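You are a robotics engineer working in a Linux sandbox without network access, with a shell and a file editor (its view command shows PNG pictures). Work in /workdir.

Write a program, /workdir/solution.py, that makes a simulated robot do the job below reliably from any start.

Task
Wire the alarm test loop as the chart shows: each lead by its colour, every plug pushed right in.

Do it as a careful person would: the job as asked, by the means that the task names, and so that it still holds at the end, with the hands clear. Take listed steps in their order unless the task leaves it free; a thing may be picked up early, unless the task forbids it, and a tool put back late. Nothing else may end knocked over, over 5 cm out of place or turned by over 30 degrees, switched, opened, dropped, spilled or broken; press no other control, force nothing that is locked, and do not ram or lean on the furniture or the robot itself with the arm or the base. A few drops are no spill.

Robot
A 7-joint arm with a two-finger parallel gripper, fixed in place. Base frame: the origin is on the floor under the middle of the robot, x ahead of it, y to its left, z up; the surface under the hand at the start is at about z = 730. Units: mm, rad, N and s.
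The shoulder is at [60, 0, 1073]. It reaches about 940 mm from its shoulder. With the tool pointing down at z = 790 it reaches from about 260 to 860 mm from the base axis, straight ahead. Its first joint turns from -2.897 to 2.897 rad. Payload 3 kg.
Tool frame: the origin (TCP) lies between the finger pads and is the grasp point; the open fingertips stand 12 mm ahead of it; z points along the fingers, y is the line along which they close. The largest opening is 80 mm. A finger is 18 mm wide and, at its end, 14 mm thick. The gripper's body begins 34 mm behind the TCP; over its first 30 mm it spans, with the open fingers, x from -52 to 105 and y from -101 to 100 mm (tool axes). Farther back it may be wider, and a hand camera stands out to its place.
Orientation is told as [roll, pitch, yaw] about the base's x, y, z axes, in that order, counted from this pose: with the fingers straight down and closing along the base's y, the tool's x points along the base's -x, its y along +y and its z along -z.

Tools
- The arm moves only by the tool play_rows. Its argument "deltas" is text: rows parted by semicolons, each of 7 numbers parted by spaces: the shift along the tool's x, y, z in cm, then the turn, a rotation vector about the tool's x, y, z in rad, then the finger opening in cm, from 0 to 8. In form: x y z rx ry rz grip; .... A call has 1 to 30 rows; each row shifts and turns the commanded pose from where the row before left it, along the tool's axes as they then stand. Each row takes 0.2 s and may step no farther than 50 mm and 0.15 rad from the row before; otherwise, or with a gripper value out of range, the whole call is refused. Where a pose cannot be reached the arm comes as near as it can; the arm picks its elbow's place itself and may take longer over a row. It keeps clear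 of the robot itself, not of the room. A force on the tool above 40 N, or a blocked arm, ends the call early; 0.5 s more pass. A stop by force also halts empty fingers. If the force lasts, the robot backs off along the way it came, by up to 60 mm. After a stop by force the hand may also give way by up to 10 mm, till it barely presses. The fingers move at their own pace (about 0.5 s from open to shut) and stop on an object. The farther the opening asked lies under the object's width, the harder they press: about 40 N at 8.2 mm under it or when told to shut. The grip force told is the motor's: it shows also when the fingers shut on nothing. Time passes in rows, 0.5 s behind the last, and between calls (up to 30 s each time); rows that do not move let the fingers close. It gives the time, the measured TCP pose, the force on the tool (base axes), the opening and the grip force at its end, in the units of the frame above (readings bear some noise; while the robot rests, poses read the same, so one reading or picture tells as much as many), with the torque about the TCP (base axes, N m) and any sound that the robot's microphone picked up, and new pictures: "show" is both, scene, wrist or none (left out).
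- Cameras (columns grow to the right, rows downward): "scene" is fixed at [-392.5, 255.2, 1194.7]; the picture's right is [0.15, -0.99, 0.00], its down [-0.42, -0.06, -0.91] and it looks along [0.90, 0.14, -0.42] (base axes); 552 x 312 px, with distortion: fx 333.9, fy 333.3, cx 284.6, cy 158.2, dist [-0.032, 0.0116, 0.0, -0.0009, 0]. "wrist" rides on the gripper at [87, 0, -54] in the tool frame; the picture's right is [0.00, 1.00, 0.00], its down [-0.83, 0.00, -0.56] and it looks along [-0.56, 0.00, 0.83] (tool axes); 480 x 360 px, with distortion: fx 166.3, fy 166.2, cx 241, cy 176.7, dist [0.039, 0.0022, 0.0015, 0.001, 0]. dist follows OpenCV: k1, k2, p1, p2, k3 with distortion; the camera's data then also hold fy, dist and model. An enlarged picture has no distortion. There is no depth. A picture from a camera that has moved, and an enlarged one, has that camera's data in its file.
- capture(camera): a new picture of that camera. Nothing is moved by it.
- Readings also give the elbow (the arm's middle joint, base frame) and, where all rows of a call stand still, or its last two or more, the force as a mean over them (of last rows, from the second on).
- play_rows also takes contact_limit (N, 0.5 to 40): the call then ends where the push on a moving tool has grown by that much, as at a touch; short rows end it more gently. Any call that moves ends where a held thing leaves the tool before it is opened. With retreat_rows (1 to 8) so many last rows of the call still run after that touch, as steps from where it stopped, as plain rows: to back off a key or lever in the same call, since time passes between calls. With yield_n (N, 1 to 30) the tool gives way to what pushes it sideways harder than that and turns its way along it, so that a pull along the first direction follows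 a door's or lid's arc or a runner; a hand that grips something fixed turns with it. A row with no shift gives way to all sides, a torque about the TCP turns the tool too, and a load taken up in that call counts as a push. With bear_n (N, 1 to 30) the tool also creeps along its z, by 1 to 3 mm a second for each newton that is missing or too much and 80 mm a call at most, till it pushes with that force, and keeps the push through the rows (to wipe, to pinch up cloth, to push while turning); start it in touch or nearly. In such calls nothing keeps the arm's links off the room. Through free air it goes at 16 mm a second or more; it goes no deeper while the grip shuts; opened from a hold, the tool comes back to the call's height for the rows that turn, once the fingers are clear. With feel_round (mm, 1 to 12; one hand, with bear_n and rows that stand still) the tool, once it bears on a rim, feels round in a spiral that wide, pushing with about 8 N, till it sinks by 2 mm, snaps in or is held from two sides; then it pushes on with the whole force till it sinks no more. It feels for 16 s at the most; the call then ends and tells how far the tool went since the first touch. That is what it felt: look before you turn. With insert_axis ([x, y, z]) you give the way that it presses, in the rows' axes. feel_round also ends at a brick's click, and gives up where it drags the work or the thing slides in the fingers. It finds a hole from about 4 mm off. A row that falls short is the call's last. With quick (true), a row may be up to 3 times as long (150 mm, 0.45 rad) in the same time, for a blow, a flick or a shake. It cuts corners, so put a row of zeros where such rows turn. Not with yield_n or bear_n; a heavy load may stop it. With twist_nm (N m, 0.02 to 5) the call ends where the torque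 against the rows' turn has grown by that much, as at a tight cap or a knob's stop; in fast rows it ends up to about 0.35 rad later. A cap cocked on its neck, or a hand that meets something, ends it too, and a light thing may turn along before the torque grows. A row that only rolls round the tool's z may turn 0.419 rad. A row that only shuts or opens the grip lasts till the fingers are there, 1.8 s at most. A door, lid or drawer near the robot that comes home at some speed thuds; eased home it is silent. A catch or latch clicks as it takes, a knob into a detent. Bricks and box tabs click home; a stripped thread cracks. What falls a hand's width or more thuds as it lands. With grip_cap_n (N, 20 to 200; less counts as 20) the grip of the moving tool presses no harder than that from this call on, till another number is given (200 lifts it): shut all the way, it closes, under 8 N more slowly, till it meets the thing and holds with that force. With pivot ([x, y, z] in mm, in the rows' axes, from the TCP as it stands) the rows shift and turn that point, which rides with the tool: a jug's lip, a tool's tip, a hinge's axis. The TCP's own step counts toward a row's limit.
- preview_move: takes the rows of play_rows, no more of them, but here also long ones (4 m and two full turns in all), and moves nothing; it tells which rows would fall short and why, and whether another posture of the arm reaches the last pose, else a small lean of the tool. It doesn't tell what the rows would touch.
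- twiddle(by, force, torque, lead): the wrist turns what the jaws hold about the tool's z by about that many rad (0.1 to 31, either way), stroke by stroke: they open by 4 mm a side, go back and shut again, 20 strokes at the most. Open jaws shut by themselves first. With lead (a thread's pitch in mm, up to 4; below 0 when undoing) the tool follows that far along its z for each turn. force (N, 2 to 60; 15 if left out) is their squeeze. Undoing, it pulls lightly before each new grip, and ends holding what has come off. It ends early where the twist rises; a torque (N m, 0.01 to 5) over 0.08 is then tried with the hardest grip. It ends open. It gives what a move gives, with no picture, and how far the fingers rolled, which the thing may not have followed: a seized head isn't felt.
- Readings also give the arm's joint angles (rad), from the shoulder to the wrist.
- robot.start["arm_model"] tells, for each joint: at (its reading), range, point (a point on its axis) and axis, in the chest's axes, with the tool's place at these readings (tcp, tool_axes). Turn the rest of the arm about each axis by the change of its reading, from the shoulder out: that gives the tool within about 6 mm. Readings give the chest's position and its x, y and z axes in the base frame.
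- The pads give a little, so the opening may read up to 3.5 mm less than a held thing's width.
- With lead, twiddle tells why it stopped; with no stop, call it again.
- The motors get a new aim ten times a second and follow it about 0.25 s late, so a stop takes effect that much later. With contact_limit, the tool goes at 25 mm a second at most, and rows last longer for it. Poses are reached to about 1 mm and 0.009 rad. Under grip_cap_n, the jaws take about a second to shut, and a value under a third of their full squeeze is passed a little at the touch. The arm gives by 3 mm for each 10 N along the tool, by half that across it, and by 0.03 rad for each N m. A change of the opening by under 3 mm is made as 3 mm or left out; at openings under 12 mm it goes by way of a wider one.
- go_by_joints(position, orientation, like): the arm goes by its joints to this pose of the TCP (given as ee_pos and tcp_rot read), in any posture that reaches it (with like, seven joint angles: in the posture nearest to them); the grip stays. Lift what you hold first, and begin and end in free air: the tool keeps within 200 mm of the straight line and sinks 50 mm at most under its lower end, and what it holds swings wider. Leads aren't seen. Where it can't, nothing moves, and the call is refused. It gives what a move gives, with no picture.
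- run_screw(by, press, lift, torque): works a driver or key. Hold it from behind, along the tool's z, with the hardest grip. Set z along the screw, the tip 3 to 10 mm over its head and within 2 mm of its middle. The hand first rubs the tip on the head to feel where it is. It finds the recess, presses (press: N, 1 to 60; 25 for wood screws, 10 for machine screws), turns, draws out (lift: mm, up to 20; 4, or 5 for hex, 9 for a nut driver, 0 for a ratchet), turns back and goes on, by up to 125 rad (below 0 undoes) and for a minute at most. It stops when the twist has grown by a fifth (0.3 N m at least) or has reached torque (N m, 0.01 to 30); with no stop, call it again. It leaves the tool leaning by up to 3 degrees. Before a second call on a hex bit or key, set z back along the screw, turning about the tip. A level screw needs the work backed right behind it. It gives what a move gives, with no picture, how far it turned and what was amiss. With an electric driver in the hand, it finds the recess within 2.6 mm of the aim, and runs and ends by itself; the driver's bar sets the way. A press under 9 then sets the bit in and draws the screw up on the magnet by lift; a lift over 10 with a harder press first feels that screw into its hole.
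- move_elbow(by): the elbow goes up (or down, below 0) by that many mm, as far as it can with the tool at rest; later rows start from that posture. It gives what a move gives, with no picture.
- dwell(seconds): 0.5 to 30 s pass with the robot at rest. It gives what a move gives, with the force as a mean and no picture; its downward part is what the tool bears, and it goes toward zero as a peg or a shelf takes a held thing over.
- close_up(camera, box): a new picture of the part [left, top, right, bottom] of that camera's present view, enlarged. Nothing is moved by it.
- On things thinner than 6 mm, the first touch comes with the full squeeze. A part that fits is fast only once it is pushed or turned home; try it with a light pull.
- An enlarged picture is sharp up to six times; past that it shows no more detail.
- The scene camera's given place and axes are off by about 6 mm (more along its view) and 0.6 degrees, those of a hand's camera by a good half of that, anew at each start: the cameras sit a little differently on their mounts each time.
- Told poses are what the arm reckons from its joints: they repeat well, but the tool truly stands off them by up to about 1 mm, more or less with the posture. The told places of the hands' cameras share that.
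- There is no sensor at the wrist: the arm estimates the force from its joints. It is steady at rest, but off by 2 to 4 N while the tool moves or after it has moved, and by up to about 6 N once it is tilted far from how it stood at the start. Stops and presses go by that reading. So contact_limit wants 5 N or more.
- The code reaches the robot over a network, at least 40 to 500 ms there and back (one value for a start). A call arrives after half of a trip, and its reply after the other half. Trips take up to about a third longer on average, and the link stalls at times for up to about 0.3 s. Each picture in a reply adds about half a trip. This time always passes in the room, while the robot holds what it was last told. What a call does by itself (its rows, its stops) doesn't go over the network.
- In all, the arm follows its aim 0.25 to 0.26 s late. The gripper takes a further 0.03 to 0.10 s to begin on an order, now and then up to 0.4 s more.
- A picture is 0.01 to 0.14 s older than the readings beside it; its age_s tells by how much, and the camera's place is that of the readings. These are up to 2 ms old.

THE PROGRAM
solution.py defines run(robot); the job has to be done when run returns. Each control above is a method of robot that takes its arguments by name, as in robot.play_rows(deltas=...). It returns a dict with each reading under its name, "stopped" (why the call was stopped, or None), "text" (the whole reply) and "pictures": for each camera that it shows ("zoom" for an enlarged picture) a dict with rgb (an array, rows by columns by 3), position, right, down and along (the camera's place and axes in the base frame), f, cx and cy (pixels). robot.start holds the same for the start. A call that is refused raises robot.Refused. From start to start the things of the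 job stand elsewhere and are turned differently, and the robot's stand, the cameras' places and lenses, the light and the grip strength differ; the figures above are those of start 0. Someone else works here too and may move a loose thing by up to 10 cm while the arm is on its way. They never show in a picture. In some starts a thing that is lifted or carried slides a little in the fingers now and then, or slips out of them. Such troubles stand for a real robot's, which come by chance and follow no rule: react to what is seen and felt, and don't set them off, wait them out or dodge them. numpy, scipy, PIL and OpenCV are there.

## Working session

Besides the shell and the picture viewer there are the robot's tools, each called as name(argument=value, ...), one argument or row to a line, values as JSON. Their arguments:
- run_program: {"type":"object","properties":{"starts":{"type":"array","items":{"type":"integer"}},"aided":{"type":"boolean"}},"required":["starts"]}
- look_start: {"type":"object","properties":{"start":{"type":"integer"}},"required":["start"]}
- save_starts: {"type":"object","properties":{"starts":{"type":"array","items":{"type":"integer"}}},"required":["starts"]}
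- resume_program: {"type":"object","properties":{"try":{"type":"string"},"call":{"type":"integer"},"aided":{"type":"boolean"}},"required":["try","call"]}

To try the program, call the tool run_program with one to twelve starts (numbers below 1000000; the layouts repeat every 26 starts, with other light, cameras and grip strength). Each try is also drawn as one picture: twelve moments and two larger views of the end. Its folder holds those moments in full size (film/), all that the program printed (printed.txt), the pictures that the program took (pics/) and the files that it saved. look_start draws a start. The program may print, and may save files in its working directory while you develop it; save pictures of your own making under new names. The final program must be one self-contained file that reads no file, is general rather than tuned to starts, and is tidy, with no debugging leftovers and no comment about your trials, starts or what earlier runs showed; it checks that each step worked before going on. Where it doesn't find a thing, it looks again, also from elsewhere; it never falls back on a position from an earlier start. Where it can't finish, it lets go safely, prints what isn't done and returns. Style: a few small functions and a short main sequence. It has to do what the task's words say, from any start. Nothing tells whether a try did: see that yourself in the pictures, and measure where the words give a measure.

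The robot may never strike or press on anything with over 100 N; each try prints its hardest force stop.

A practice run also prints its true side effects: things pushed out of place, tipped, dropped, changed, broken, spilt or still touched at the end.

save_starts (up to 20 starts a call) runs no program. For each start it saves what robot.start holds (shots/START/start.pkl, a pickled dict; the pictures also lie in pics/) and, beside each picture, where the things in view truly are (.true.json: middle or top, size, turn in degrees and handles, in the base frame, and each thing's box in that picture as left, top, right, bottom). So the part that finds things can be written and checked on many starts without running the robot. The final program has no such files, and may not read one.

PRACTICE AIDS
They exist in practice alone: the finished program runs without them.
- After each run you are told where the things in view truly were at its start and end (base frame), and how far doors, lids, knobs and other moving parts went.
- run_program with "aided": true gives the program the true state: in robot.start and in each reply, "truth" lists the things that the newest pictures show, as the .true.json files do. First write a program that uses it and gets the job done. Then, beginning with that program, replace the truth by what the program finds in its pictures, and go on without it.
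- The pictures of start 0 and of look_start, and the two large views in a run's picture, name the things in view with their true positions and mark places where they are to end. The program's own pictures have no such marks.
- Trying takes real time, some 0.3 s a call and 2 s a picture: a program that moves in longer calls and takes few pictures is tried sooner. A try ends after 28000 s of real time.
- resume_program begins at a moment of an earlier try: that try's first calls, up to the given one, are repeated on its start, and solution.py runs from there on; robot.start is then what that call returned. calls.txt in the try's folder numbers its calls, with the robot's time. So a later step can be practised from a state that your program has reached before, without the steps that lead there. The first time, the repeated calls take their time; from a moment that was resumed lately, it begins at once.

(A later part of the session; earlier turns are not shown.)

run_program(
  starts=[1000,1001,1002,1003,1004,1005,1006,1007,1008,1009,1010,1011],
)

```text
start 1000: the program ran to its end; ended at 1043 s after 520 calls; force stops 0; side effects: none; picture: runs/032_start1000/film.png
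truly, at the start (base frame, mm): red lead middle [354.0, 399.0, 734.0]; red plug middle [119.0, 379.0, 737.0], turned 94.0 degrees; red plug middle [590.0, 410.0, 737.0], turned 93.0 degrees; yellow lead middle [518.0, 348.0, 735.0]; yellow plug middle [318.0, 464.0, 737.0], turned 61.0 degrees; yellow plug middle [731.0, 335.0, 737.0], turned 116.0 degrees; green lead middle [546.0, 489.0, 733.0]; green plug middle [311.0, 485.0, 737.0], turned 88.0 degrees; green plug middle [782.0, 500.0, 737.0], turned 92.0 degrees; blue lead middle [360.0, 305.0, 733.0]; blue plug middle [125.0, 288.0, 737.0], turned 94.0 degrees; blue plug middle [593.0, 339.0, 737.0], turned 103.0 degrees; orange lead middle [459.0, 421.0, 733.0]; orange plug middle [228.0, 374.0, 737.0], turned 99.0 degrees; orange plug middle [690.0, 472.0, 737.0], turned 102.0 degrees
truly, at the end (base frame, mm): red lead middle [325.0, 424.0, 743.0]; red plug middle [489.0, 516.0, 761.0], turned 0.0 degrees; red plug middle [165.0, 516.0, 761.0], turned -180.0 degrees; yellow lead middle [303.0, 442.0, 744.0]; yellow plug middle [298.0, 516.0, 761.0], turned 0.0 degrees; yellow plug middle [223.0, 516.0, 761.0], turned 180.0 degrees; green lead middle [466.0, 397.0, 742.0]; green plug middle [564.0, 516.0, 761.0], turned 0.0 degrees; green plug middle [356.0, 516.0, 761.0], turned -180.0 degrees; blue lead middle [668.0, 390.0, 740.0]; blue plug middle [697.0, 516.0, 761.0], turned 0.0 degrees; blue plug middle [622.0, 516.0, 761.0], turned -180.0 degrees; orange lead middle [597.0, 423.0, 749.0]; orange plug middle [755.0, 516.0, 761.0], turned 0.0 degrees; orange plug middle [431.0, 516.0, 761.0], turned -180.0 degrees

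start 1001: the program ran to its end; ended at 1152 s after 591 calls; force stops 0; side effects: none; picture: runs/032_start1001/film.png
truly, at the start (base frame, mm): red lead middle [380.0, 436.0, 733.0]; red plug middle [145.0, 455.0, 737.0], turned 85.0 degrees; red plug middle [615.0, 416.0, 737.0], turned 85.0 degrees; yellow lead middle [553.0, 298.0, 733.0]; yellow plug middle [318.0, 281.0, 737.0], turned 99.0 degrees; yellow plug middle [789.0, 302.0, 737.0], turned 91.0 degrees; green lead middle [503.0, 490.0, 733.0]; green plug middle [267.0, 491.0, 737.0], turned 90.0 degrees; green plug middle [739.0, 491.0, 737.0], turned 90.0 degrees; blue lead middle [468.0, 311.0, 733.0]; blue plug middle [233.0, 296.0, 737.0], turned 97.0 degrees; blue plug middle [704.0, 327.0, 737.0], turned 94.0 degrees; orange lead middle [510.0, 410.0, 733.0]; orange plug middle [276.0, 436.0, 737.0], turned 84.0 degrees; orange plug middle [745.0, 386.0, 737.0], turned 84.0 degrees; yellow dust cap middle [35.0, 370.0, 744.0], turned 0.0 degrees
truly, at the end (base frame, mm): red lead middle [326.0, 424.0, 741.0]; red plug middle [165.0, 516.0, 761.0], turned 0.0 degrees; red plug middle [489.0, 516.0, 761.0], turned -180.0 degrees; yellow lead middle [278.0, 391.0, 743.0]; yellow plug middle [298.0, 516.0, 761.0], turned 0.0 degrees; yellow plug middle [223.0, 516.0, 761.0], turned 180.0 degrees; green lead middle [462.0, 395.0, 743.0]; green plug middle [564.0, 516.0, 761.0], turned 0.0 degrees; green plug middle [356.0, 516.0, 761.0], turned 180.0 degrees; blue lead middle [655.0, 389.0, 741.0]; blue plug middle [622.0, 516.0, 761.0], turned 0.0 degrees; blue plug middle [697.0, 516.0, 761.0], turned -180.0 degrees; orange lead middle [595.0, 425.0, 746.0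]; orange plug middle [431.0, 516.0, 761.0], turned 0.0 degrees; orange plug middle [755.0, 516.0, 761.0], turned 180.0 degrees

start 1002: the program ran to its end; ended at 1179 s after 572 calls; force stops 0; side effects: none; picture: runs/032_start1002/film.png
truly, at the start (base frame, mm): red lead middle [355.0, 452.0, 733.0]; red plug middle [122.0, 418.0, 737.0], turned 98.0 degrees; red plug middle [588.0, 486.0, 737.0], turned 91.0 degrees; yellow lead middle [483.0, 290.0, 733.0]; yellow plug middle [247.0, 280.0, 737.0], turned 93.0 degrees; yellow plug middle [718.0, 301.0, 737.0], turned 93.0 degrees; green lead middle [500.0, 373.0, 733.0]; green plug middle [264.0, 367.0, 737.0], turned 92.0 degrees; green plug middle [736.0, 381.0, 737.0], turned 92.0 degrees; blue lead middle [394.0, 308.0, 733.0]; blue plug middle [158.0, 296.0, 737.0], turned 93.0 degrees; blue plug middle [629.0, 322.0, 737.0], turned 93.0 degrees; orange lead middle [447.0, 460.0, 734.0]; orange plug middle [220.0, 467.0, 737.0], turned 106.0 degrees; orange plug middle [667.0, 473.0, 737.0], turned 117.0 degrees; alarm cover middle [-15.0, 540.0, 752.0], turned 0.0 degrees
truly, at the end (base frame, mm): red lead middle [327.0, 424.0, 742.0]; red plug middle [165.0, 516.0, 761.0], turned 1.0 degrees; red plug middle [489.0, 516.0, 761.0], turned -180.0 degrees; yellow lead middle [261.0, 389.0, 742.0]; yellow plug middle [298.0, 516.0, 761.0], turned 0.0 degrees; yellow plug middle [223.0, 516.0, 761.0], turned -180.0 degrees; green lead middle [457.0, 397.0, 743.0]; green plug middle [356.0, 516.0, 761.0], turned 0.0 degrees; green plug middle [564.0, 516.0, 761.0], turned 179.0 degrees; blue lead middle [625.0, 399.0, 742.0]; blue plug middle [697.0, 516.0, 761.0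], turned 0.0 degrees; blue plug middle [622.0, 516.0, 761.0], turned -180.0 degrees; orange lead middle [592.0, 424.0, 748.0]; orange plug middle [755.0, 516.0, 761.0], turned -179.0 degrees; orange plug middle [431.0, 516.0, 761.0], turned 0.0 degrees

start 1003: the program ran to its end; ended at 1393 s after 881 calls; force stops 1, the hardest at 40 N; side effects: none; picture: runs/032_start1003/film.png
truly, at the start (base frame, mm): red lead middle [519.0, 493.0, 733.0]; red plug middle [283.0, 500.0, 737.0], turned 88.0 degrees; red plug middle [755.0, 486.0, 737.0], turned 88.0 degrees; yellow lead middle [450.0, 291.0, 733.0]; yellow plug middle [214.0, 298.0, 737.0], turned 89.0 degrees; yellow plug middle [686.0, 286.0, 737.0], turned 89.0 degrees; green lead middle [524.0, 342.0, 733.0]; green plug middle [288.0, 352.0, 737.0], turned 88.0 degrees; green plug middle [759.0, 333.0, 737.0], turned 88.0 degrees; blue lead middle [389.0, 434.0, 733.0]; blue plug middle [156.0, 429.0, 737.0], turned 82.0 degrees; blue plug middle [620.0, 472.0, 737.0], turned 92.0 degrees; orange lead middle [522.0, 389.0, 734.0]; orange plug middle [312.0, 474.0, 737.0], turned 59.0 degrees; orange plug middle [741.0, 418.0, 737.0], turned 113.0 degrees
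truly, at the end (base frame, mm): red lead middle [512.0, 504.0, 735.0]; red plug middle [279.0, 500.0, 737.0], turned 92.0 degrees; red plug middle [720.0, 426.0, 737.0], turned 44.0 degrees; yellow lead middle [290.0, 394.0, 743.0]; yellow plug middle [298.0, 516.0, 761.0], turned 1.0 degrees; yellow plug middle [223.0, 516.0, 761.0], turned 180.0 degrees; green lead middle [460.0, 397.0, 746.0]; green plug middle [564.0, 516.0, 761.0], turned -179.0 degrees; green plug middle [356.0, 516.0, 761.0], turned 0.0 degrees; blue lead middle [648.0, 389.0, 743.0]; blue plug middle [697.0, 516.0, 761.0], turned 0.0 degrees; blue plug middle [622.0, 516.0, 761.0], turned -180.0 degrees; orange lead middle [597.0, 426.0, 743.0]; orange plug middle [431.0, 516.0, 761.0], turned 0.0 degrees; orange plug middle [755.0, 516.0, 761.0], turned -180.0 degrees
Not done: the red plug for socket 1 from the left is not right in.
Not done: the red plug for socket 6 from the left is not right in.

start 1004: the program ran to its end; ended at 925 s after 519 calls; force stops 0; side effects: none; picture: runs/032_start1004/film.png
truly, at the start (base frame, mm): red lead middle [325.0, 418.0, 734.0]; red plug middle [552.0, 467.0, 737.0], turned 113.0 degrees; yellow lead middle [452.0, 280.0, 733.0]; yellow plug middle [216.0, 287.0, 737.0], turned 88.0 degrees; yellow plug middle [688.0, 274.0, 737.0], turned 88.0 degrees; green lead middle [464.0, 431.0, 734.0]; green plug middle [241.0, 496.0, 737.0], turned 83.0 degrees; green plug middle [691.0, 398.0, 737.0], turned 93.0 degrees; blue lead middle [377.0, 360.0, 733.0]; blue plug middle [141.0, 372.0, 737.0], turned 87.0 degrees; blue plug middle [613.0, 350.0, 737.0], turned 87.0 degrees; orange lead middle [427.0, 437.0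, 733.0]; orange plug middle [194.0, 456.0, 737.0], turned 90.0 degrees; orange plug middle [660.0, 449.0, 737.0], turned 95.0 degrees
truly, at the end (base frame, mm): red lead middle [276.0, 424.0, 742.0]; red plug middle [115.0, 516.0, 761.0], turned 0.0 degrees; red plug middle [439.0, 516.0, 761.0], turned -180.0 degrees; yellow lead middle [229.0, 391.0, 742.0]; yellow plug middle [248.0, 516.0, 761.0], turned 0.0 degrees; yellow plug middle [173.0, 516.0, 761.0], turned 180.0 degrees; green lead middle [416.0, 396.0, 743.0]; green plug middle [306.0, 516.0, 761.0], turned 0.0 degrees; green plug middle [514.0, 516.0, 761.0], turned -180.0 degrees; blue lead middle [558.0, 453.0, 741.0]; blue plug middle [647.0, 516.0, 761.0], turned 0.0 degrees; blue plug middle [572.0, 516.0, 761.0], turned -180.0 degrees; orange lead middle [545.0, 426.0, 742.0]; orange plug middle [381.0, 516.0, 761.0], turned 0.0 degrees; orange plug middle [705.0, 516.0, 761.0], turned -180.0 degrees

start 1005: the program ran to its end; ended at 1196 s after 617 calls; force stops 0; side effects: none; picture: runs/032_start1005/film.png
truly, at the start (base frame, mm): red lead middle [280.0, 467.0, 733.0]; red plug middle [511.0, 469.0, 737.0], turned 103.0 degrees; yellow lead middle [307.0, 286.0, 733.0]; yellow plug middle [543.0, 288.0, 737.0], turned 90.0 degrees; green lead middle [357.0, 390.0, 733.0]; green plug middle [593.0, 394.0, 737.0], turned 91.0 degrees; blue lead middle [399.0, 351.0, 733.0]; blue plug middle [635.0, 357.0, 737.0], turned 91.0 degrees; orange lead middle [356.0, 472.0, 734.0]; orange plug middle [587.0, 506.0, 737.0], turned 88.0 degrees
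truly, at the end (base frame, mm): red lead middle [220.0, 422.0, 744.0]; red plug middle [389.0, 516.0, 761.0], turned 0.0 degrees; red plug middle [65.0, 516.0, 761.0], turned 180.0 degrees; yellow lead middle [179.0, 392.0, 743.0]; yellow plug middle [123.0, 516.0, 761.0], turned 0.0 degrees; yellow plug middle [198.0, 516.0, 761.0], turned 180.0 degrees; green lead middle [361.0, 395.0, 744.0]; green plug middle [464.0, 516.0, 761.0], turned 0.0 degrees; green plug middle [256.0, 516.0, 761.0], turned 180.0 degrees; blue lead middle [519.0, 402.0, 741.0]; blue plug middle [522.0, 516.0, 761.0], turned 0.0 degrees; blue plug middle [597.0, 516.0, 761.0], turned -180.0 degrees; orange lead middle [496.0, 425.0, 745.0]; orange plug middle [331.0, 516.0, 761.0], turned 0.0 degrees; orange plug middle [655.0, 516.0, 761.0], turned -180.0 degrees

start 1006: the program ran to its end; ended at 940 s after 519 calls; force stops 0; side effects: none; picture: runs/032_start1006/film.png
truly, at the start (base frame, mm): red lead middle [391.0, 493.0, 733.0]; red plug middle [156.0, 478.0, 737.0], turned 93.0 degrees; red plug middle [627.0, 505.0, 737.0], turned 93.0 degrees; yellow lead middle [473.0, 299.0, 733.0]; yellow plug middle [243.0, 346.0, 737.0], turned 70.0 degrees; yellow plug middle [709.0, 282.0, 737.0], turned 87.0 degrees; green lead middle [379.0, 345.0, 733.0]; green plug middle [151.0, 289.0, 737.0], turned 101.0 degrees; green plug middle [611.0, 382.0, 737.0], turned 89.0 degrees; blue lead middle [316.0, 342.0, 733.0]; blue plug middle [80.0, 355.0, 737.0], turned 85.0 degrees; blue plug middle [550.0, 318.0, 737.0], turned 83.0 degrees; orange lead middle [488.0, 453.0, 733.0]; orange plug middle [253.0, 477.0, 737.0], turned 85.0 degrees; orange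 plug middle [723.0, 430.0, 737.0], turned 84.0 degrees; yellow dust cap middle [-15.0, 370.0, 744.0], turned 0.0 degrees
truly, at the end (base frame, mm): red lead middle [275.0, 428.0, 743.0]; red plug middle [439.0, 516.0, 761.0], turned 0.0 degrees; red plug middle [115.0, 516.0, 761.0], turned -180.0 degrees; yellow lead middle [221.0, 389.0, 742.0]; yellow plug middle [248.0, 516.0, 761.0], turned 0.0 degrees; yellow plug middle [173.0, 516.0, 761.0], turned 180.0 degrees; green lead middle [413.0, 396.0, 743.0]; green plug middle [514.0, 516.0, 761.0], turned 0.0 degrees; green plug middle [306.0, 516.0, 761.0], turned 180.0 degrees; blue lead middle [621.0, 390.0, 742.0]; blue plug middle [647.0, 516.0, 761.0], turned 0.0 degrees; blue plug middle [572.0, 516.0, 761.0], turned -180.0 degrees; orange lead middle [547.0, 427.0, 741.0]; orange plug middle [381.0, 516.0, 761.0], turned 0.0 degrees; orange plug middle [705.0, 516.0, 761.0], turned 180.0 degrees

start 1007: the program ran to its end; ended at 988 s after 541 calls; force stops 0; side effects: none; picture: runs/032_start1007/film.png
truly, at the start (base frame, mm): red lead middle [371.0, 477.0, 733.0]; red plug middle [139.0, 496.0, 737.0], turned 94.0 degrees; red plug middle [603.0, 466.0, 737.0], turned 96.0 degrees; yellow lead middle [467.0, 304.0, 733.0]; yellow plug middle [231.0, 294.0, 737.0], turned 93.0 degrees; yellow plug middle [703.0, 316.0, 737.0], turned 93.0 degrees; green lead middle [453.0, 381.0, 733.0]; green plug middle [217.0, 384.0, 737.0], turned 89.0 degrees; green plug middle [689.0, 380.0, 737.0], turned 89.0 degrees; blue lead middle [349.0, 332.0, 733.0]; blue plug middle [113.0, 339.0, 737.0], turned 88.0 degrees; blue plug middle [585.0, 326.0, 737.0], turned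 88.0 degrees; orange lead middle [460.0, 465.0, 734.0]; orange plug middle [231.0, 473.0, 737.0], turned 70.0 degrees; orange plug middle [691.0, 505.0, 737.0], turned 95.0 degrees
truly, at the end (base frame, mm): red lead middle [276.0, 427.0, 745.0]; red plug middle [115.0, 516.0, 761.0], turned -180.0 degrees; red plug middle [439.0, 516.0, 761.0], turned 0.0 degrees; yellow lead middle [228.0, 391.0, 742.0]; yellow plug middle [248.0, 516.0, 761.0], turned 0.0 degrees; yellow plug middle [173.0, 516.0, 761.0], turned 180.0 degrees; green lead middle [411.0, 396.0, 743.0]; green plug middle [306.0, 516.0, 761.0], turned 0.0 degrees; green plug middle [514.0, 516.0, 761.0], turned -180.0 degrees; blue lead middle [624.0, 390.0, 742.0]; blue plug middle [572.0, 516.0, 761.0], turned 0.0 degrees; blue plug middle [647.0, 516.0, 761.0], turned -180.0 degrees; orange lead middle [543.0, 426.0, 747.0]; orange plug middle [381.0, 516.0, 761.0], turned -180.0 degrees; orange plug middle [705.0, 516.0, 761.0], turned 0.0 degrees

start 1008: the program ran to its end; ended at 999 s after 528 calls; force stops 0; side effects: none; picture: runs/032_start1008/film.png
truly, at the start (base frame, mm): red lead middle [359.0, 445.0, 733.0]; red plug middle [123.0, 430.0, 737.0], turned 93.0 degrees; red plug middle [594.0, 459.0, 737.0], turned 93.0 degrees; yellow lead middle [470.0, 295.0, 733.0]; yellow plug middle [234.0, 298.0, 737.0], turned 90.0 degrees; yellow plug middle [706.0, 294.0, 737.0], turned 90.0 degrees; green lead middle [542.0, 372.0, 734.0]; green plug middle [309.0, 355.0, 737.0], turned 100.0 degrees; green plug middle [776.0, 362.0, 737.0], turned 90.0 degrees; blue lead middle [434.0, 365.0, 733.0]; blue plug middle [209.0, 376.0, 737.0], turned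 107.0 degrees; blue plug middle [661.0, 345.0, 737.0], turned 100.0 degrees; orange lead middle [444.0, 491.0, 733.0]; orange plug middle [208.0, 503.0, 737.0], turned 87.0 degrees; orange plug middle [679.0, 481.0, 737.0], turned 87.0 degrees
truly, at the end (base frame, mm): red lead middle [327.0, 425.0, 742.0]; red plug middle [165.0, 516.0, 761.0], turned 0.0 degrees; red plug middle [489.0, 516.0, 761.0], turned -180.0 degrees; yellow lead middle [296.0, 401.0, 743.0]; yellow plug middle [298.0, 516.0, 761.0], turned 1.0 degrees; yellow plug middle [223.0, 516.0, 761.0], turned -180.0 degrees; green lead middle [467.0, 397.0, 742.0]; green plug middle [356.0, 516.0, 761.0], turned 0.0 degrees; green plug middle [564.0, 516.0, 761.0], turned -180.0 degrees; blue lead middle [637.0, 455.0, 740.0]; blue plug middle [622.0, 516.0, 761.0], turned 0.0 degrees; blue plug middle [697.0, 516.0, 761.0], turned -180.0 degrees; orange lead middle [596.0, 426.0, 743.0]; orange plug middle [431.0, 516.0, 761.0], turned -180.0 degrees; orange plug middle [755.0, 516.0, 761.0], turned 0.0 degrees

start 1009: the program ran to its end; ended at 1120 s after 598 calls; force stops 0; side effects: none; picture: runs/032_start1009/film.png
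truly, at the start (base frame, mm): red lead middle [409.0, 400.0, 733.0]; red plug middle [173.0, 395.0, 737.0], turned 91.0 degrees; red plug middle [642.0, 427.0, 737.0], turned 106.0 degrees; yellow lead middle [425.0, 284.0, 733.0]; yellow plug middle [189.0, 283.0, 737.0], turned 91.0 degrees; yellow plug middle [661.0, 287.0, 737.0], turned 91.0 degrees; green lead middle [507.0, 428.0, 733.0]; green plug middle [278.0, 485.0, 737.0], turned 76.0 degrees; green plug middle [737.0, 374.0, 737.0], turned 77.0 degrees; blue lead middle [398.0, 329.0, 733.0]; blue plug middle [162.0, 335.0, 737.0], turned 89.0 degrees; blue plug middle [634.0, 325.0, 737.0], turned 89.0 degrees; orange lead middle [396.0, 498.0, 733.0]; orange plug middle [160.0, 496.0, 737.0], turned 91.0 degrees; orange plug middle [632.0, 502.0, 737.0], turned 91.0 degrees; yellow dust cap middle [35.0, 370.0, 744.0], turned 0.0 degrees
truly, at the end (base frame, mm): red lead middle [325.0, 424.0, 743.0]; red plug middle [165.0, 516.0, 761.0], turned -1.0 degrees; red plug middle [489.0, 516.0, 761.0], turned -179.0 degrees; yellow lead middle [290.0, 398.0, 744.0]; yellow plug middle [223.0, 516.0, 761.0], turned 0.0 degrees; yellow plug middle [298.0, 516.0, 761.0], turned -180.0 degrees; green lead middle [463.0, 396.0, 742.0]; green plug middle [356.0, 516.0, 761.0], turned 0.0 degrees; green plug middle [564.0, 516.0, 761.0], turned -180.0 degrees; blue lead middle [671.0, 390.0, 740.0]; blue plug middle [622.0, 516.0, 761.0], turned 0.0 degrees; blue plug middle [697.0, 516.0, 761.0], turned 180.0 degrees; orange lead middle [596.0, 422.0, 748.0]; orange plug middle [755.0, 516.0, 761.0], turned 0.0 degrees; orange plug middle [431.0, 516.0, 761.0], turned -180.0 degrees

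start 1010: the program ran to its end; ended at 1044 s after 528 calls; force stops 1, the hardest at 40 N; side effects: none; picture: runs/032_start1010/film.png
truly, at the start (base frame, mm): red lead middle [377.0, 446.0, 733.0]; red plug middle [144.0, 422.0, 737.0], turned 96.0 degrees; red plug middle [603.0, 404.0, 739.0], turned 65.0 degrees; yellow lead middle [526.0, 300.0, 733.0]; yellow plug middle [291.0, 278.0, 737.0], turned 96.0 degrees; yellow plug middle [761.0, 325.0, 737.0], turned 96.0 degrees; green lead middle [433.0, 385.0, 733.0]; green plug middle [197.0, 380.0, 737.0], turned 91.0 degrees; green plug middle [669.0, 391.0, 737.0], turned 92.0 degrees; blue lead middle [425.0, 324.0, 733.0]; blue plug middle [189.0, 322.0, 737.0], turned 91.0 degrees; blue plug middle [661.0, 328.0, 737.0], turned 91.0 degrees; orange lead middle [540.0, 473.0, 734.0]; orange plug middle [308.0, 432.0, 737.0], turned 100.0 degrees; orange plug middle [774.0, 505.0, 737.0], turned 98.0 degrees; yellow dust cap middle [35.0, 370.0, 744.0], turned 0.0 degrees
truly, at the end (base frame, mm): red lead middle [334.0, 432.0, 741.0]; red plug middle [489.0, 516.0, 761.0], turned 0.0 degrees; red plug middle [165.0, 516.0, 761.0], turned 180.0 degrees; yellow lead middle [275.0, 390.0, 742.0]; yellow plug middle [298.0, 516.0, 761.0], turned 0.0 degrees; yellow plug middle [223.0, 516.0, 761.0], turned 180.0 degrees; green lead middle [461.0, 396.0, 743.0]; green plug middle [356.0, 516.0, 761.0], turned 0.0 degrees; green plug middle [564.0, 516.0, 761.0], turned -180.0 degrees; blue lead middle [671.0, 391.0, 740.0]; blue plug middle [697.0, 516.0, 761.0], turned 0.0 degrees; blue plug middle [622.0, 516.0, 761.0], turned -180.0 degrees; orange lead middle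 [597.0, 425.0, 748.0]; orange plug middle [755.0, 516.0, 761.0], turned 0.0 degrees; orange plug middle [431.0, 516.0, 761.0], turned -180.0 degrees

start 1011: the program ran to its end; ended at 1160 s after 603 calls; force stops 0; side effects: none; picture: runs/032_start1011/film.png
truly, at the start (base frame, mm): red lead middle [303.0, 510.0, 733.0]; red plug middle [67.0, 508.0, 737.0], turned 91.0 degrees; red plug middle [532.0, 469.0, 737.0], turned 69.0 degrees; yellow lead middle [464.0, 338.0, 733.0]; yellow plug middle [228.0, 333.0, 737.0], turned 91.0 degrees; yellow plug middle [700.0, 344.0, 737.0], turned 91.0 degrees; green lead middle [413.0, 423.0, 733.0]; green plug middle [177.0, 429.0, 737.0], turned 89.0 degrees; green plug middle [649.0, 418.0, 737.0], turned 89.0 degrees; blue lead middle [336.0, 367.0, 733.0]; blue plug middle [100.0, 366.0, 737.0], turned 90.0 degrees; blue plug middle [572.0, 369.0, 737.0], turned 90.0 degrees; orange lead middle [429.0, 531.0, 733.0]; orange plug middle [193.0, 540.0, 737.0], turned 88.0 degrees; orange plug middle [665.0, 523.0, 737.0], turned 88.0 degrees
truly, at the end (base frame, mm): red lead middle [275.0, 478.0, 745.0]; red plug middle [115.0, 566.0, 761.0], turned -180.0 degrees; red plug middle [439.0, 566.0, 761.0], turned 0.0 degrees; yellow lead middle [252.0, 476.0, 741.0]; yellow plug middle [248.0, 566.0, 761.0], turned 0.0 degrees; yellow plug middle [173.0, 566.0, 761.0], turned -180.0 degrees; green lead middle [411.0, 446.0, 742.0]; green plug middle [514.0, 566.0, 761.0], turned 0.0 degrees; green plug middle [306.0, 566.0, 761.0], turned -180.0 degrees; blue lead middle [597.0, 441.0, 740.0]; blue plug middle [647.0, 566.0, 761.0], turned 0.0 degrees; blue plug middle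 [572.0, 566.0, 761.0], turned -180.0 degrees; orange lead middle [547.0, 472.0, 749.0]; orange plug middle [705.0, 566.0, 761.0], turned 5.0 degrees; orange plug middle [381.0, 566.0, 761.0], turned 19.0 degrees
```

```bash
cd /workdir && ls runs | tail -15 && ls runs/032_start1003 runs/032_start1003/pics | head -40 && cat runs/032_start1003/printed.txt | tail -20 && wc -l src/*.py solution.py
```

```text
031_start151
031_start154
031_start155
032_start1000
032_start1001
032_start1002
032_start1003
032_start1004
032_start1005
032_start1006
032_start1007
032_start1008
032_start1009
032_start1010
032_start1011
runs/032_start1003:
calls.txt
film
film.png
pics
printed.txt
solution.py

runs/032_start1003/pics:
000_scene.json
000_scene.png
000_wrist.json
000_wrist.png
001_wrist.json
001_wrist.png
003_wrist.json
003_wrist.png
007_wrist.json
007_wrist.png
009_wrist.json
009_wrist.png
011_wrist.json
011_wrist.png
014_wrist.json
014_wrist.png
016_wrist.json
016_wrist.png
018_wrist.json
018_wrist.png
022_zoom.json
022_zoom.png
025_zoom.json
025_zoom.png
027_zoom.json
027_zoom.png
029_zoom.json
029_zoom.png
047_zoom.json
047_zoom.png
049_zoom.json
Not done: the red plug for socket 1 from the left is not right in.
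Not done: the red plug for socket 6 from the left is not right in.
   186 src/a_arm.py
    91 src/b_row.py
   185 src/c_sight.py
   204 src/d_plan.py
   445 src/e_job.py
    40 src/z_debug.py
  1092 solution.py
  2243 total
```

```bash
cd /workdir && cat src/d_plan.py
```

```text
# ---------------------------------------------------------------- room for the hand

Grasp = namedtuple('Grasp', 'cost at yaw lean roll opening')
Drag = namedtuple('Drag', 'cost at yaw lean shift')

HOIST, HIGH, CARRY = 500.0, 200.0, 95.0  # TCP heights: a lead hanging free, travelling, carrying a plug
HOVER = 55.0  # over a grasp
DEEP, SHALLOW, PRESSING = 1.6, 5.0, 1.7  # fingertip heights: on a free barrel, on one among cords, on a cord
FINGER_ROOM = 7.0  # between the fingers and the barrel's front
LEANS = np.array([10, 15, 20, 25]) * DEG
ROLLS = np.array([0, -8, 8, -14, -18, -22, -25]) * DEG
DROOP = 9 * DEG  # how far a hoisted plug may tip in the fingers


def tip_drop(lean):
    """How far the lowest edge of the fingertips lies under the TCP."""
    return 12 * np.cos(lean) + 9 * np.sin(lean)


def hold_point(lean):
    """Where along the barrel the TCP leaves the fingers room before the socket's face."""
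    return HALF - FINGER_ROOM - 9 * np.cos(lean) - 12 * np.sin(lean)


def hold(lean, height=None):
    """A held plug: its barrel's middle in the tool frame, and the lean at which it is level."""
    height = DEEP + tip_drop(lean) - RADIUS if height is None else height
    return np.r_[tool(0, lean).T @ [-hold_point(lean), 0, -height], lean]


def tcp_at(socket, held, roll, depth):
    """Where the TCP is when the held plug's tip is that deep in the socket."""
    return [SOCKET_X[socket], depth - HALF - PIN, SOCKET_HEIGHT] - tool(FACING, held[3], roll) @ held[:3]


def laying_path(landing):
    """Where the hand goes to lay a hanging lead from the landing on, and the yaw that it keeps."""
    yaw = landing.yaw + np.pi
    steps = ((35, HOIST), (35, 465), (70, 435), (155, 380), (275, 265))
    return [landing.at * [1, 1, 0] + [0, 10, height] + along * heading(yaw) for along, height in steps], yaw


def clearance(points, at, rot, opening):
    """How near the hand comes to the points. Its parts are boxes that reach back along the tool."""
    inner = opening / 2 if opening else -9
    back, front, near, far, tip = np.array([[-9, 9, inner, opening / 2 + 15, 12],
                                            [-11, 11, inner, opening / 2 + 32, -8],
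                                            [-21, 21, -99, 101, -34],
                                            [-52, 0, -99, 22, -45],
                                            [0, 105, -99, 28, -46]]).T
    x, y, z = ((points - at) @ rot).T[..., None]
    return np.max([back - x, x - front, near - abs(y), abs(y) - far, z - tip], 0).min(initial=99)


def ridge(xs, profile):
    """Points of a (y, z) profile, drawn out along the row."""
    return np.array([(x, y, z) for x in xs for y, z in profile], float)


DEVICES = np.vstack([
    ridge(np.arange(-330, 331, 6), [(-4, 10), (0, 25), (0, 42), (0, 58), (14, 70), (14, 81), (40, 96), (40, 110)]),
    ridge(np.arange(230, 303, 6), [(18, 88), (25, 96), (32, 106)]),
    ridge(np.arange(-540, -400, 6), [(-40, 15), (-40, 30), (-30, 44), (0, 44)])])
STUB = ridge([-4, 4], [(-44, 31), (-50, 29), (-56, 26), (-62, 22)])  # the stiff cord behind a seated plug


def plug_points(at, yaw):
    """Points on the upper half of a plug."""
    arc = np.array([[0, np.cos(a), np.sin(a)] for a in np.arange(0, 181, 45) * DEG])
    rings = [(along, RADIUS) for along in np.linspace(-HALF, HALF, 8)]
    rings += [(along, 3.4) for along in np.r_[-HALF - BOOT:-HALF:4, HALF + 4:HALF + PIN + 1:4]]
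    return at + np.vstack([radius * arc + [along, 0, 0] for along, radius in rings]) @ frame(yaw)


class Planner:
    """Chooses grasps and drags that the arm reaches and that keep the hand off other things."""

    def __init__(self, arm, row, bench, chance):
        self.arm, self.row, self.bench, self.chance = arm, row, bench, chance
        seated = [plug_points([SOCKET_X[s], -HALF - gap, SOCKET_HEIGHT], FACING) for s, gap in bench.plugged.items()]
        self.fixed = np.vstack([DEVICES, CELLS[::4, ::4][bench.bulky[::4, ::4]] + 30 * UP, *seated])

    def loose(self, but=None):
        return np.vstack([np.zeros((0, 3))] + [plug_points(p.at, p.yaw) for p in self.bench.plugs if p is not but])

    def free(self, at, yaw, lean, roll, opening, margin=3.0):
        return (self.arm.within_reach(*self.row.pose(at, yaw, lean, roll))
                and clearance(self.fixed, at, tool(yaw, lean, roll), opening) > margin)

    def roll_at(self, socket, held, depth=PIN, margin=2.0):
        """The least roll with which the held plug can be pushed that deep into the socket, or None."""
        return next((roll for roll in ROLLS
                     if self.free(tcp_at(socket, held, roll, depth), FACING, held[3], roll, 24, margin)), None)

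    def way_in(self, socket, held):
        """How deep the hand has room to push the plug as it now sits, and at what roll; or None."""
        rolls = ((depth, self.roll_at(socket, held, depth, 0.5)) for depth in (PIN, PIN - 3, PIN - 6))
        return next((way for way in rolls if way[1] is not None and held[3] < 35 * DEG), None)

    def regrasp(self, socket):
        """The way to take hold of the plug that is in a socket, or None."""
        for lean in LEANS[1:]:
            roll = self.roll_at(socket, hold(lean))
            if roll is not None:
                at = tcp_at(socket, hold(lean), roll, PIN - max(self.bench.plugged[socket], 0))
                return Grasp(0, at, FACING, lean, roll, 24)
        return None

    def cords_near(self, at, yaw, along, across):
        """The square millimetres of cord in a patch on both sides of a line."""
        return lookup(self.bench.cords, at + grid(along, np.r_[-across, across]) @ frame(yaw)).sum()

    def covered(self, plug):
        """Whether another cord lies over the plug's pin, barrel or boot."""
        tail = plug.at + grid(np.arange(-HALF - BOOT - 12, -HALF), [-0.5, 0.5]) @ frame(plug.yaw)
        return (self.cords_near(plug.at, plug.yaw, np.arange(-12, 13), np.arange(0.5, 5)) > 12
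                or self.cords_near(plug.at, plug.yaw, np.arange(HALF + 5, HALF + PIN - 3), np.array([0.5])) > 4
                or self.others_at(plug.colour, tail) > 7)

    def others_at(self, colour, points):
        """At how many of the points a cord of another colour shows."""
        return (lookup(self.bench.cords, points) - lookup(self.bench.masks[colour], points)).clip(0).sum()

    def grasp(self, plug, socket, droop=0.0):
        """The best way to take the plug by its barrel so that it can go to the socket, or None.

        A grasp is preferred that still serves if the plug droops that much in the fingers.
        """
        if self.covered(plug):
            return None
        near, options = np.vstack([self.loose(plug), plug_points(plug.at, plug.yaw)]), []
        near = near[np.linalg.norm(near - plug.at, axis=1) < 130]
        for lean in LEANS:
            roll = self.roll_at(socket, hold(lean))
            if roll is None:
                continue
            risk = sum(self.way_in(socket, hold(lean) - [0, 0, 0, droop * share]) is None for share in (0.5, 1, 1.5))
            for skew, opening in product(np.array([0, -12, 12, -24, 24, -36, 36]) * DEG, (18, 21, 26, 32, 40)):
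                yaw = plug.yaw + skew
                middle = plug.at + 7 * abs(skew) * heading(plug.yaw)
                cords = self.cords_near(middle, yaw, np.arange(-13, 12), np.arange(6, opening / 2 + 17))
                trapped = self.cords_near(middle, yaw, np.arange(-13, 12), np.arange(RADIUS + 1, opening / 2 + 1))
                at = middle + hold_point(lean) * heading(yaw)
                at[2] = (SHALLOW if cords > 6 else DEEP) + tip_drop(lean)
                room = clearance(near, at, tool(yaw, lean), opening)
                if room > 1.8 and self.free(at, yaw, lean, 0, opening):
                    cost = (abs(skew) * 7 + lean * 5 + abs(roll) * 4 + opening * 0.02 + 0.4 * max(5 - room, 0) + risk
                            + (cords > 6) * (0.6 + 2 * lean + 3 * abs(skew)) + cords * 0.004 + trapped * 0.03)
                    options.append(Grasp(cost, at, yaw, lean, roll, opening))
        return min(options, key=lambda option: option.cost, default=None)

    def landings(self, colour, sockets):
        """(cost, socket, Plug): a lead's first socket, and where its far plug may then be laid."""
        others = [plug_points(p.at, p.yaw)[::3] for p in self.bench.plugs if p.colour != colour]
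        others = np.vstack([self.fixed[self.fixed[:, 1] < -45], np.full((1, 3), 999), *others])
        for (socket, side), y, span in product(zip(sockets, (1, -1)), range(-128, -180, -6), (395, 370)):
            ray = np.array([side * np.sqrt(span ** 2 - (y + 38) ** 2), y + 38, 0])
            landing = Plug(colour, ray + [SOCKET_X[socket], -38, RADIUS], np.arctan2(ray[1], ray[0]))
            path, yaw = laying_path(landing)
            if abs(landing.at[0]) < 300 and self.arm.within_reach(*self.row.pose(path[0], yaw, LEANS[0]), 12):
                room = np.linalg.norm((others - landing.at - 10 * heading(landing.yaw))[:, :2], axis=1).min()
                patch = landing.at + grid(np.arange(-30, 25, 2), np.arange(-24, 25, 2)) @ frame(yaw)
                under = self.others_at(colour, patch)
                cost = 0.06 * max(70 - room, 0) + 0.4 * max(42 - room, 0) + 0.007 * under + 0.06 * (395 - span)
                yield cost + 0.02 * abs(y + 150) + 0.4 * self.chance.random(), socket, landing

    def drag(self, plug):
        """The best way to put the shut fingers on the plug's cord and draw it into the open, or None."""
        loose, holds = np.vstack([self.loose(), *(STUB + [SOCKET_X[s], 0, 0] for s in self.bench.plugged)]), []
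        cord = self.bench.follow(plug.colour, plug.at - (HALF + BOOT) * heading(plug.yaw), plug.yaw + np.pi, 150)
        stances = (6 * DEG, 7), (14 * DEG, 4), (22 * DEG, 2.5), (22 * DEG, 6)
        for (count, point), yaw, (lean, inset) in product(enumerate(cord), np.arange(0, 181, 15) * DEG, stances):
            at = point - (12 * np.sin(lean) - 9 * np.cos(lean) + inset) * heading(yaw)
            at[2] = PRESSING + tip_drop(lean)
            if lookup(self.bench.masks[plug.colour], point[None])[0] > 0.5:
                patch = point + grid(np.arange(-inset - 2, 20 - inset), np.arange(-16, 17)) @ frame(yaw)
                cost = (0.5 * count + 3 * lean + abs(yaw - FACING) + (lean > 0.3) * 0.4 * inset
                        + 0.04 * self.others_at(plug.colour, patch))
                holds.append((cost + self.chance.random(), at, yaw, lean))
        for cost, at, yaw, lean in sorted(holds, key=lambda hold: hold[0]):
            if self.free(at + 2 * UP, yaw, lean, 0, 0, 2.5) and clearance(loose, at, tool(yaw, lean), 0) > 2:
                ways = self.ways_out(plug, at, yaw, lean)
                if ways:
                    more, shift = min(ways, key=lambda way: way[0])
                    return Drag(cost + more, at, yaw, lean, shift)
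        return None

    def ways_out(self, plug, at, yaw, lean):
        """(cost, shift) of the straight drags that are free from this hold."""
        others, ways = self.loose(plug), []
        for angle, length in product(np.arange(0, 360, 22.5) * DEG, range(40, 131, 15)):
            shift = length * heading(angle)
            goal, path = plug.at + shift, np.outer(np.linspace(0.2, 1, 5), shift)
            astray = np.linalg.norm(goal[:2] - np.clip(goal[:2], [-320, -210], [290, -114]))
            if astray > 60 or not all(self.free(at + 2 * UP + step, yaw, lean, 0, 0, 2.5) for step in path):
                continue
            swept = (path[:, None] + [at, plug.at, plug.at + 30 * heading(plug.yaw)]).reshape(-1, 1, 3)
            bumps = (np.linalg.norm((others - swept)[..., :2], axis=-1).min(0) < 18).sum()
            crowd = (np.linalg.norm((others - goal)[:, :2], axis=-1) < 36).sum()
            ways.append((0.3 * astray + 0.04 * length + 0.04 * bumps + 0.05 * crowd
                         + 0.05 * max(shift @ heading(plug.yaw), 0) + self.chance.random(), shift))
        return ways
```

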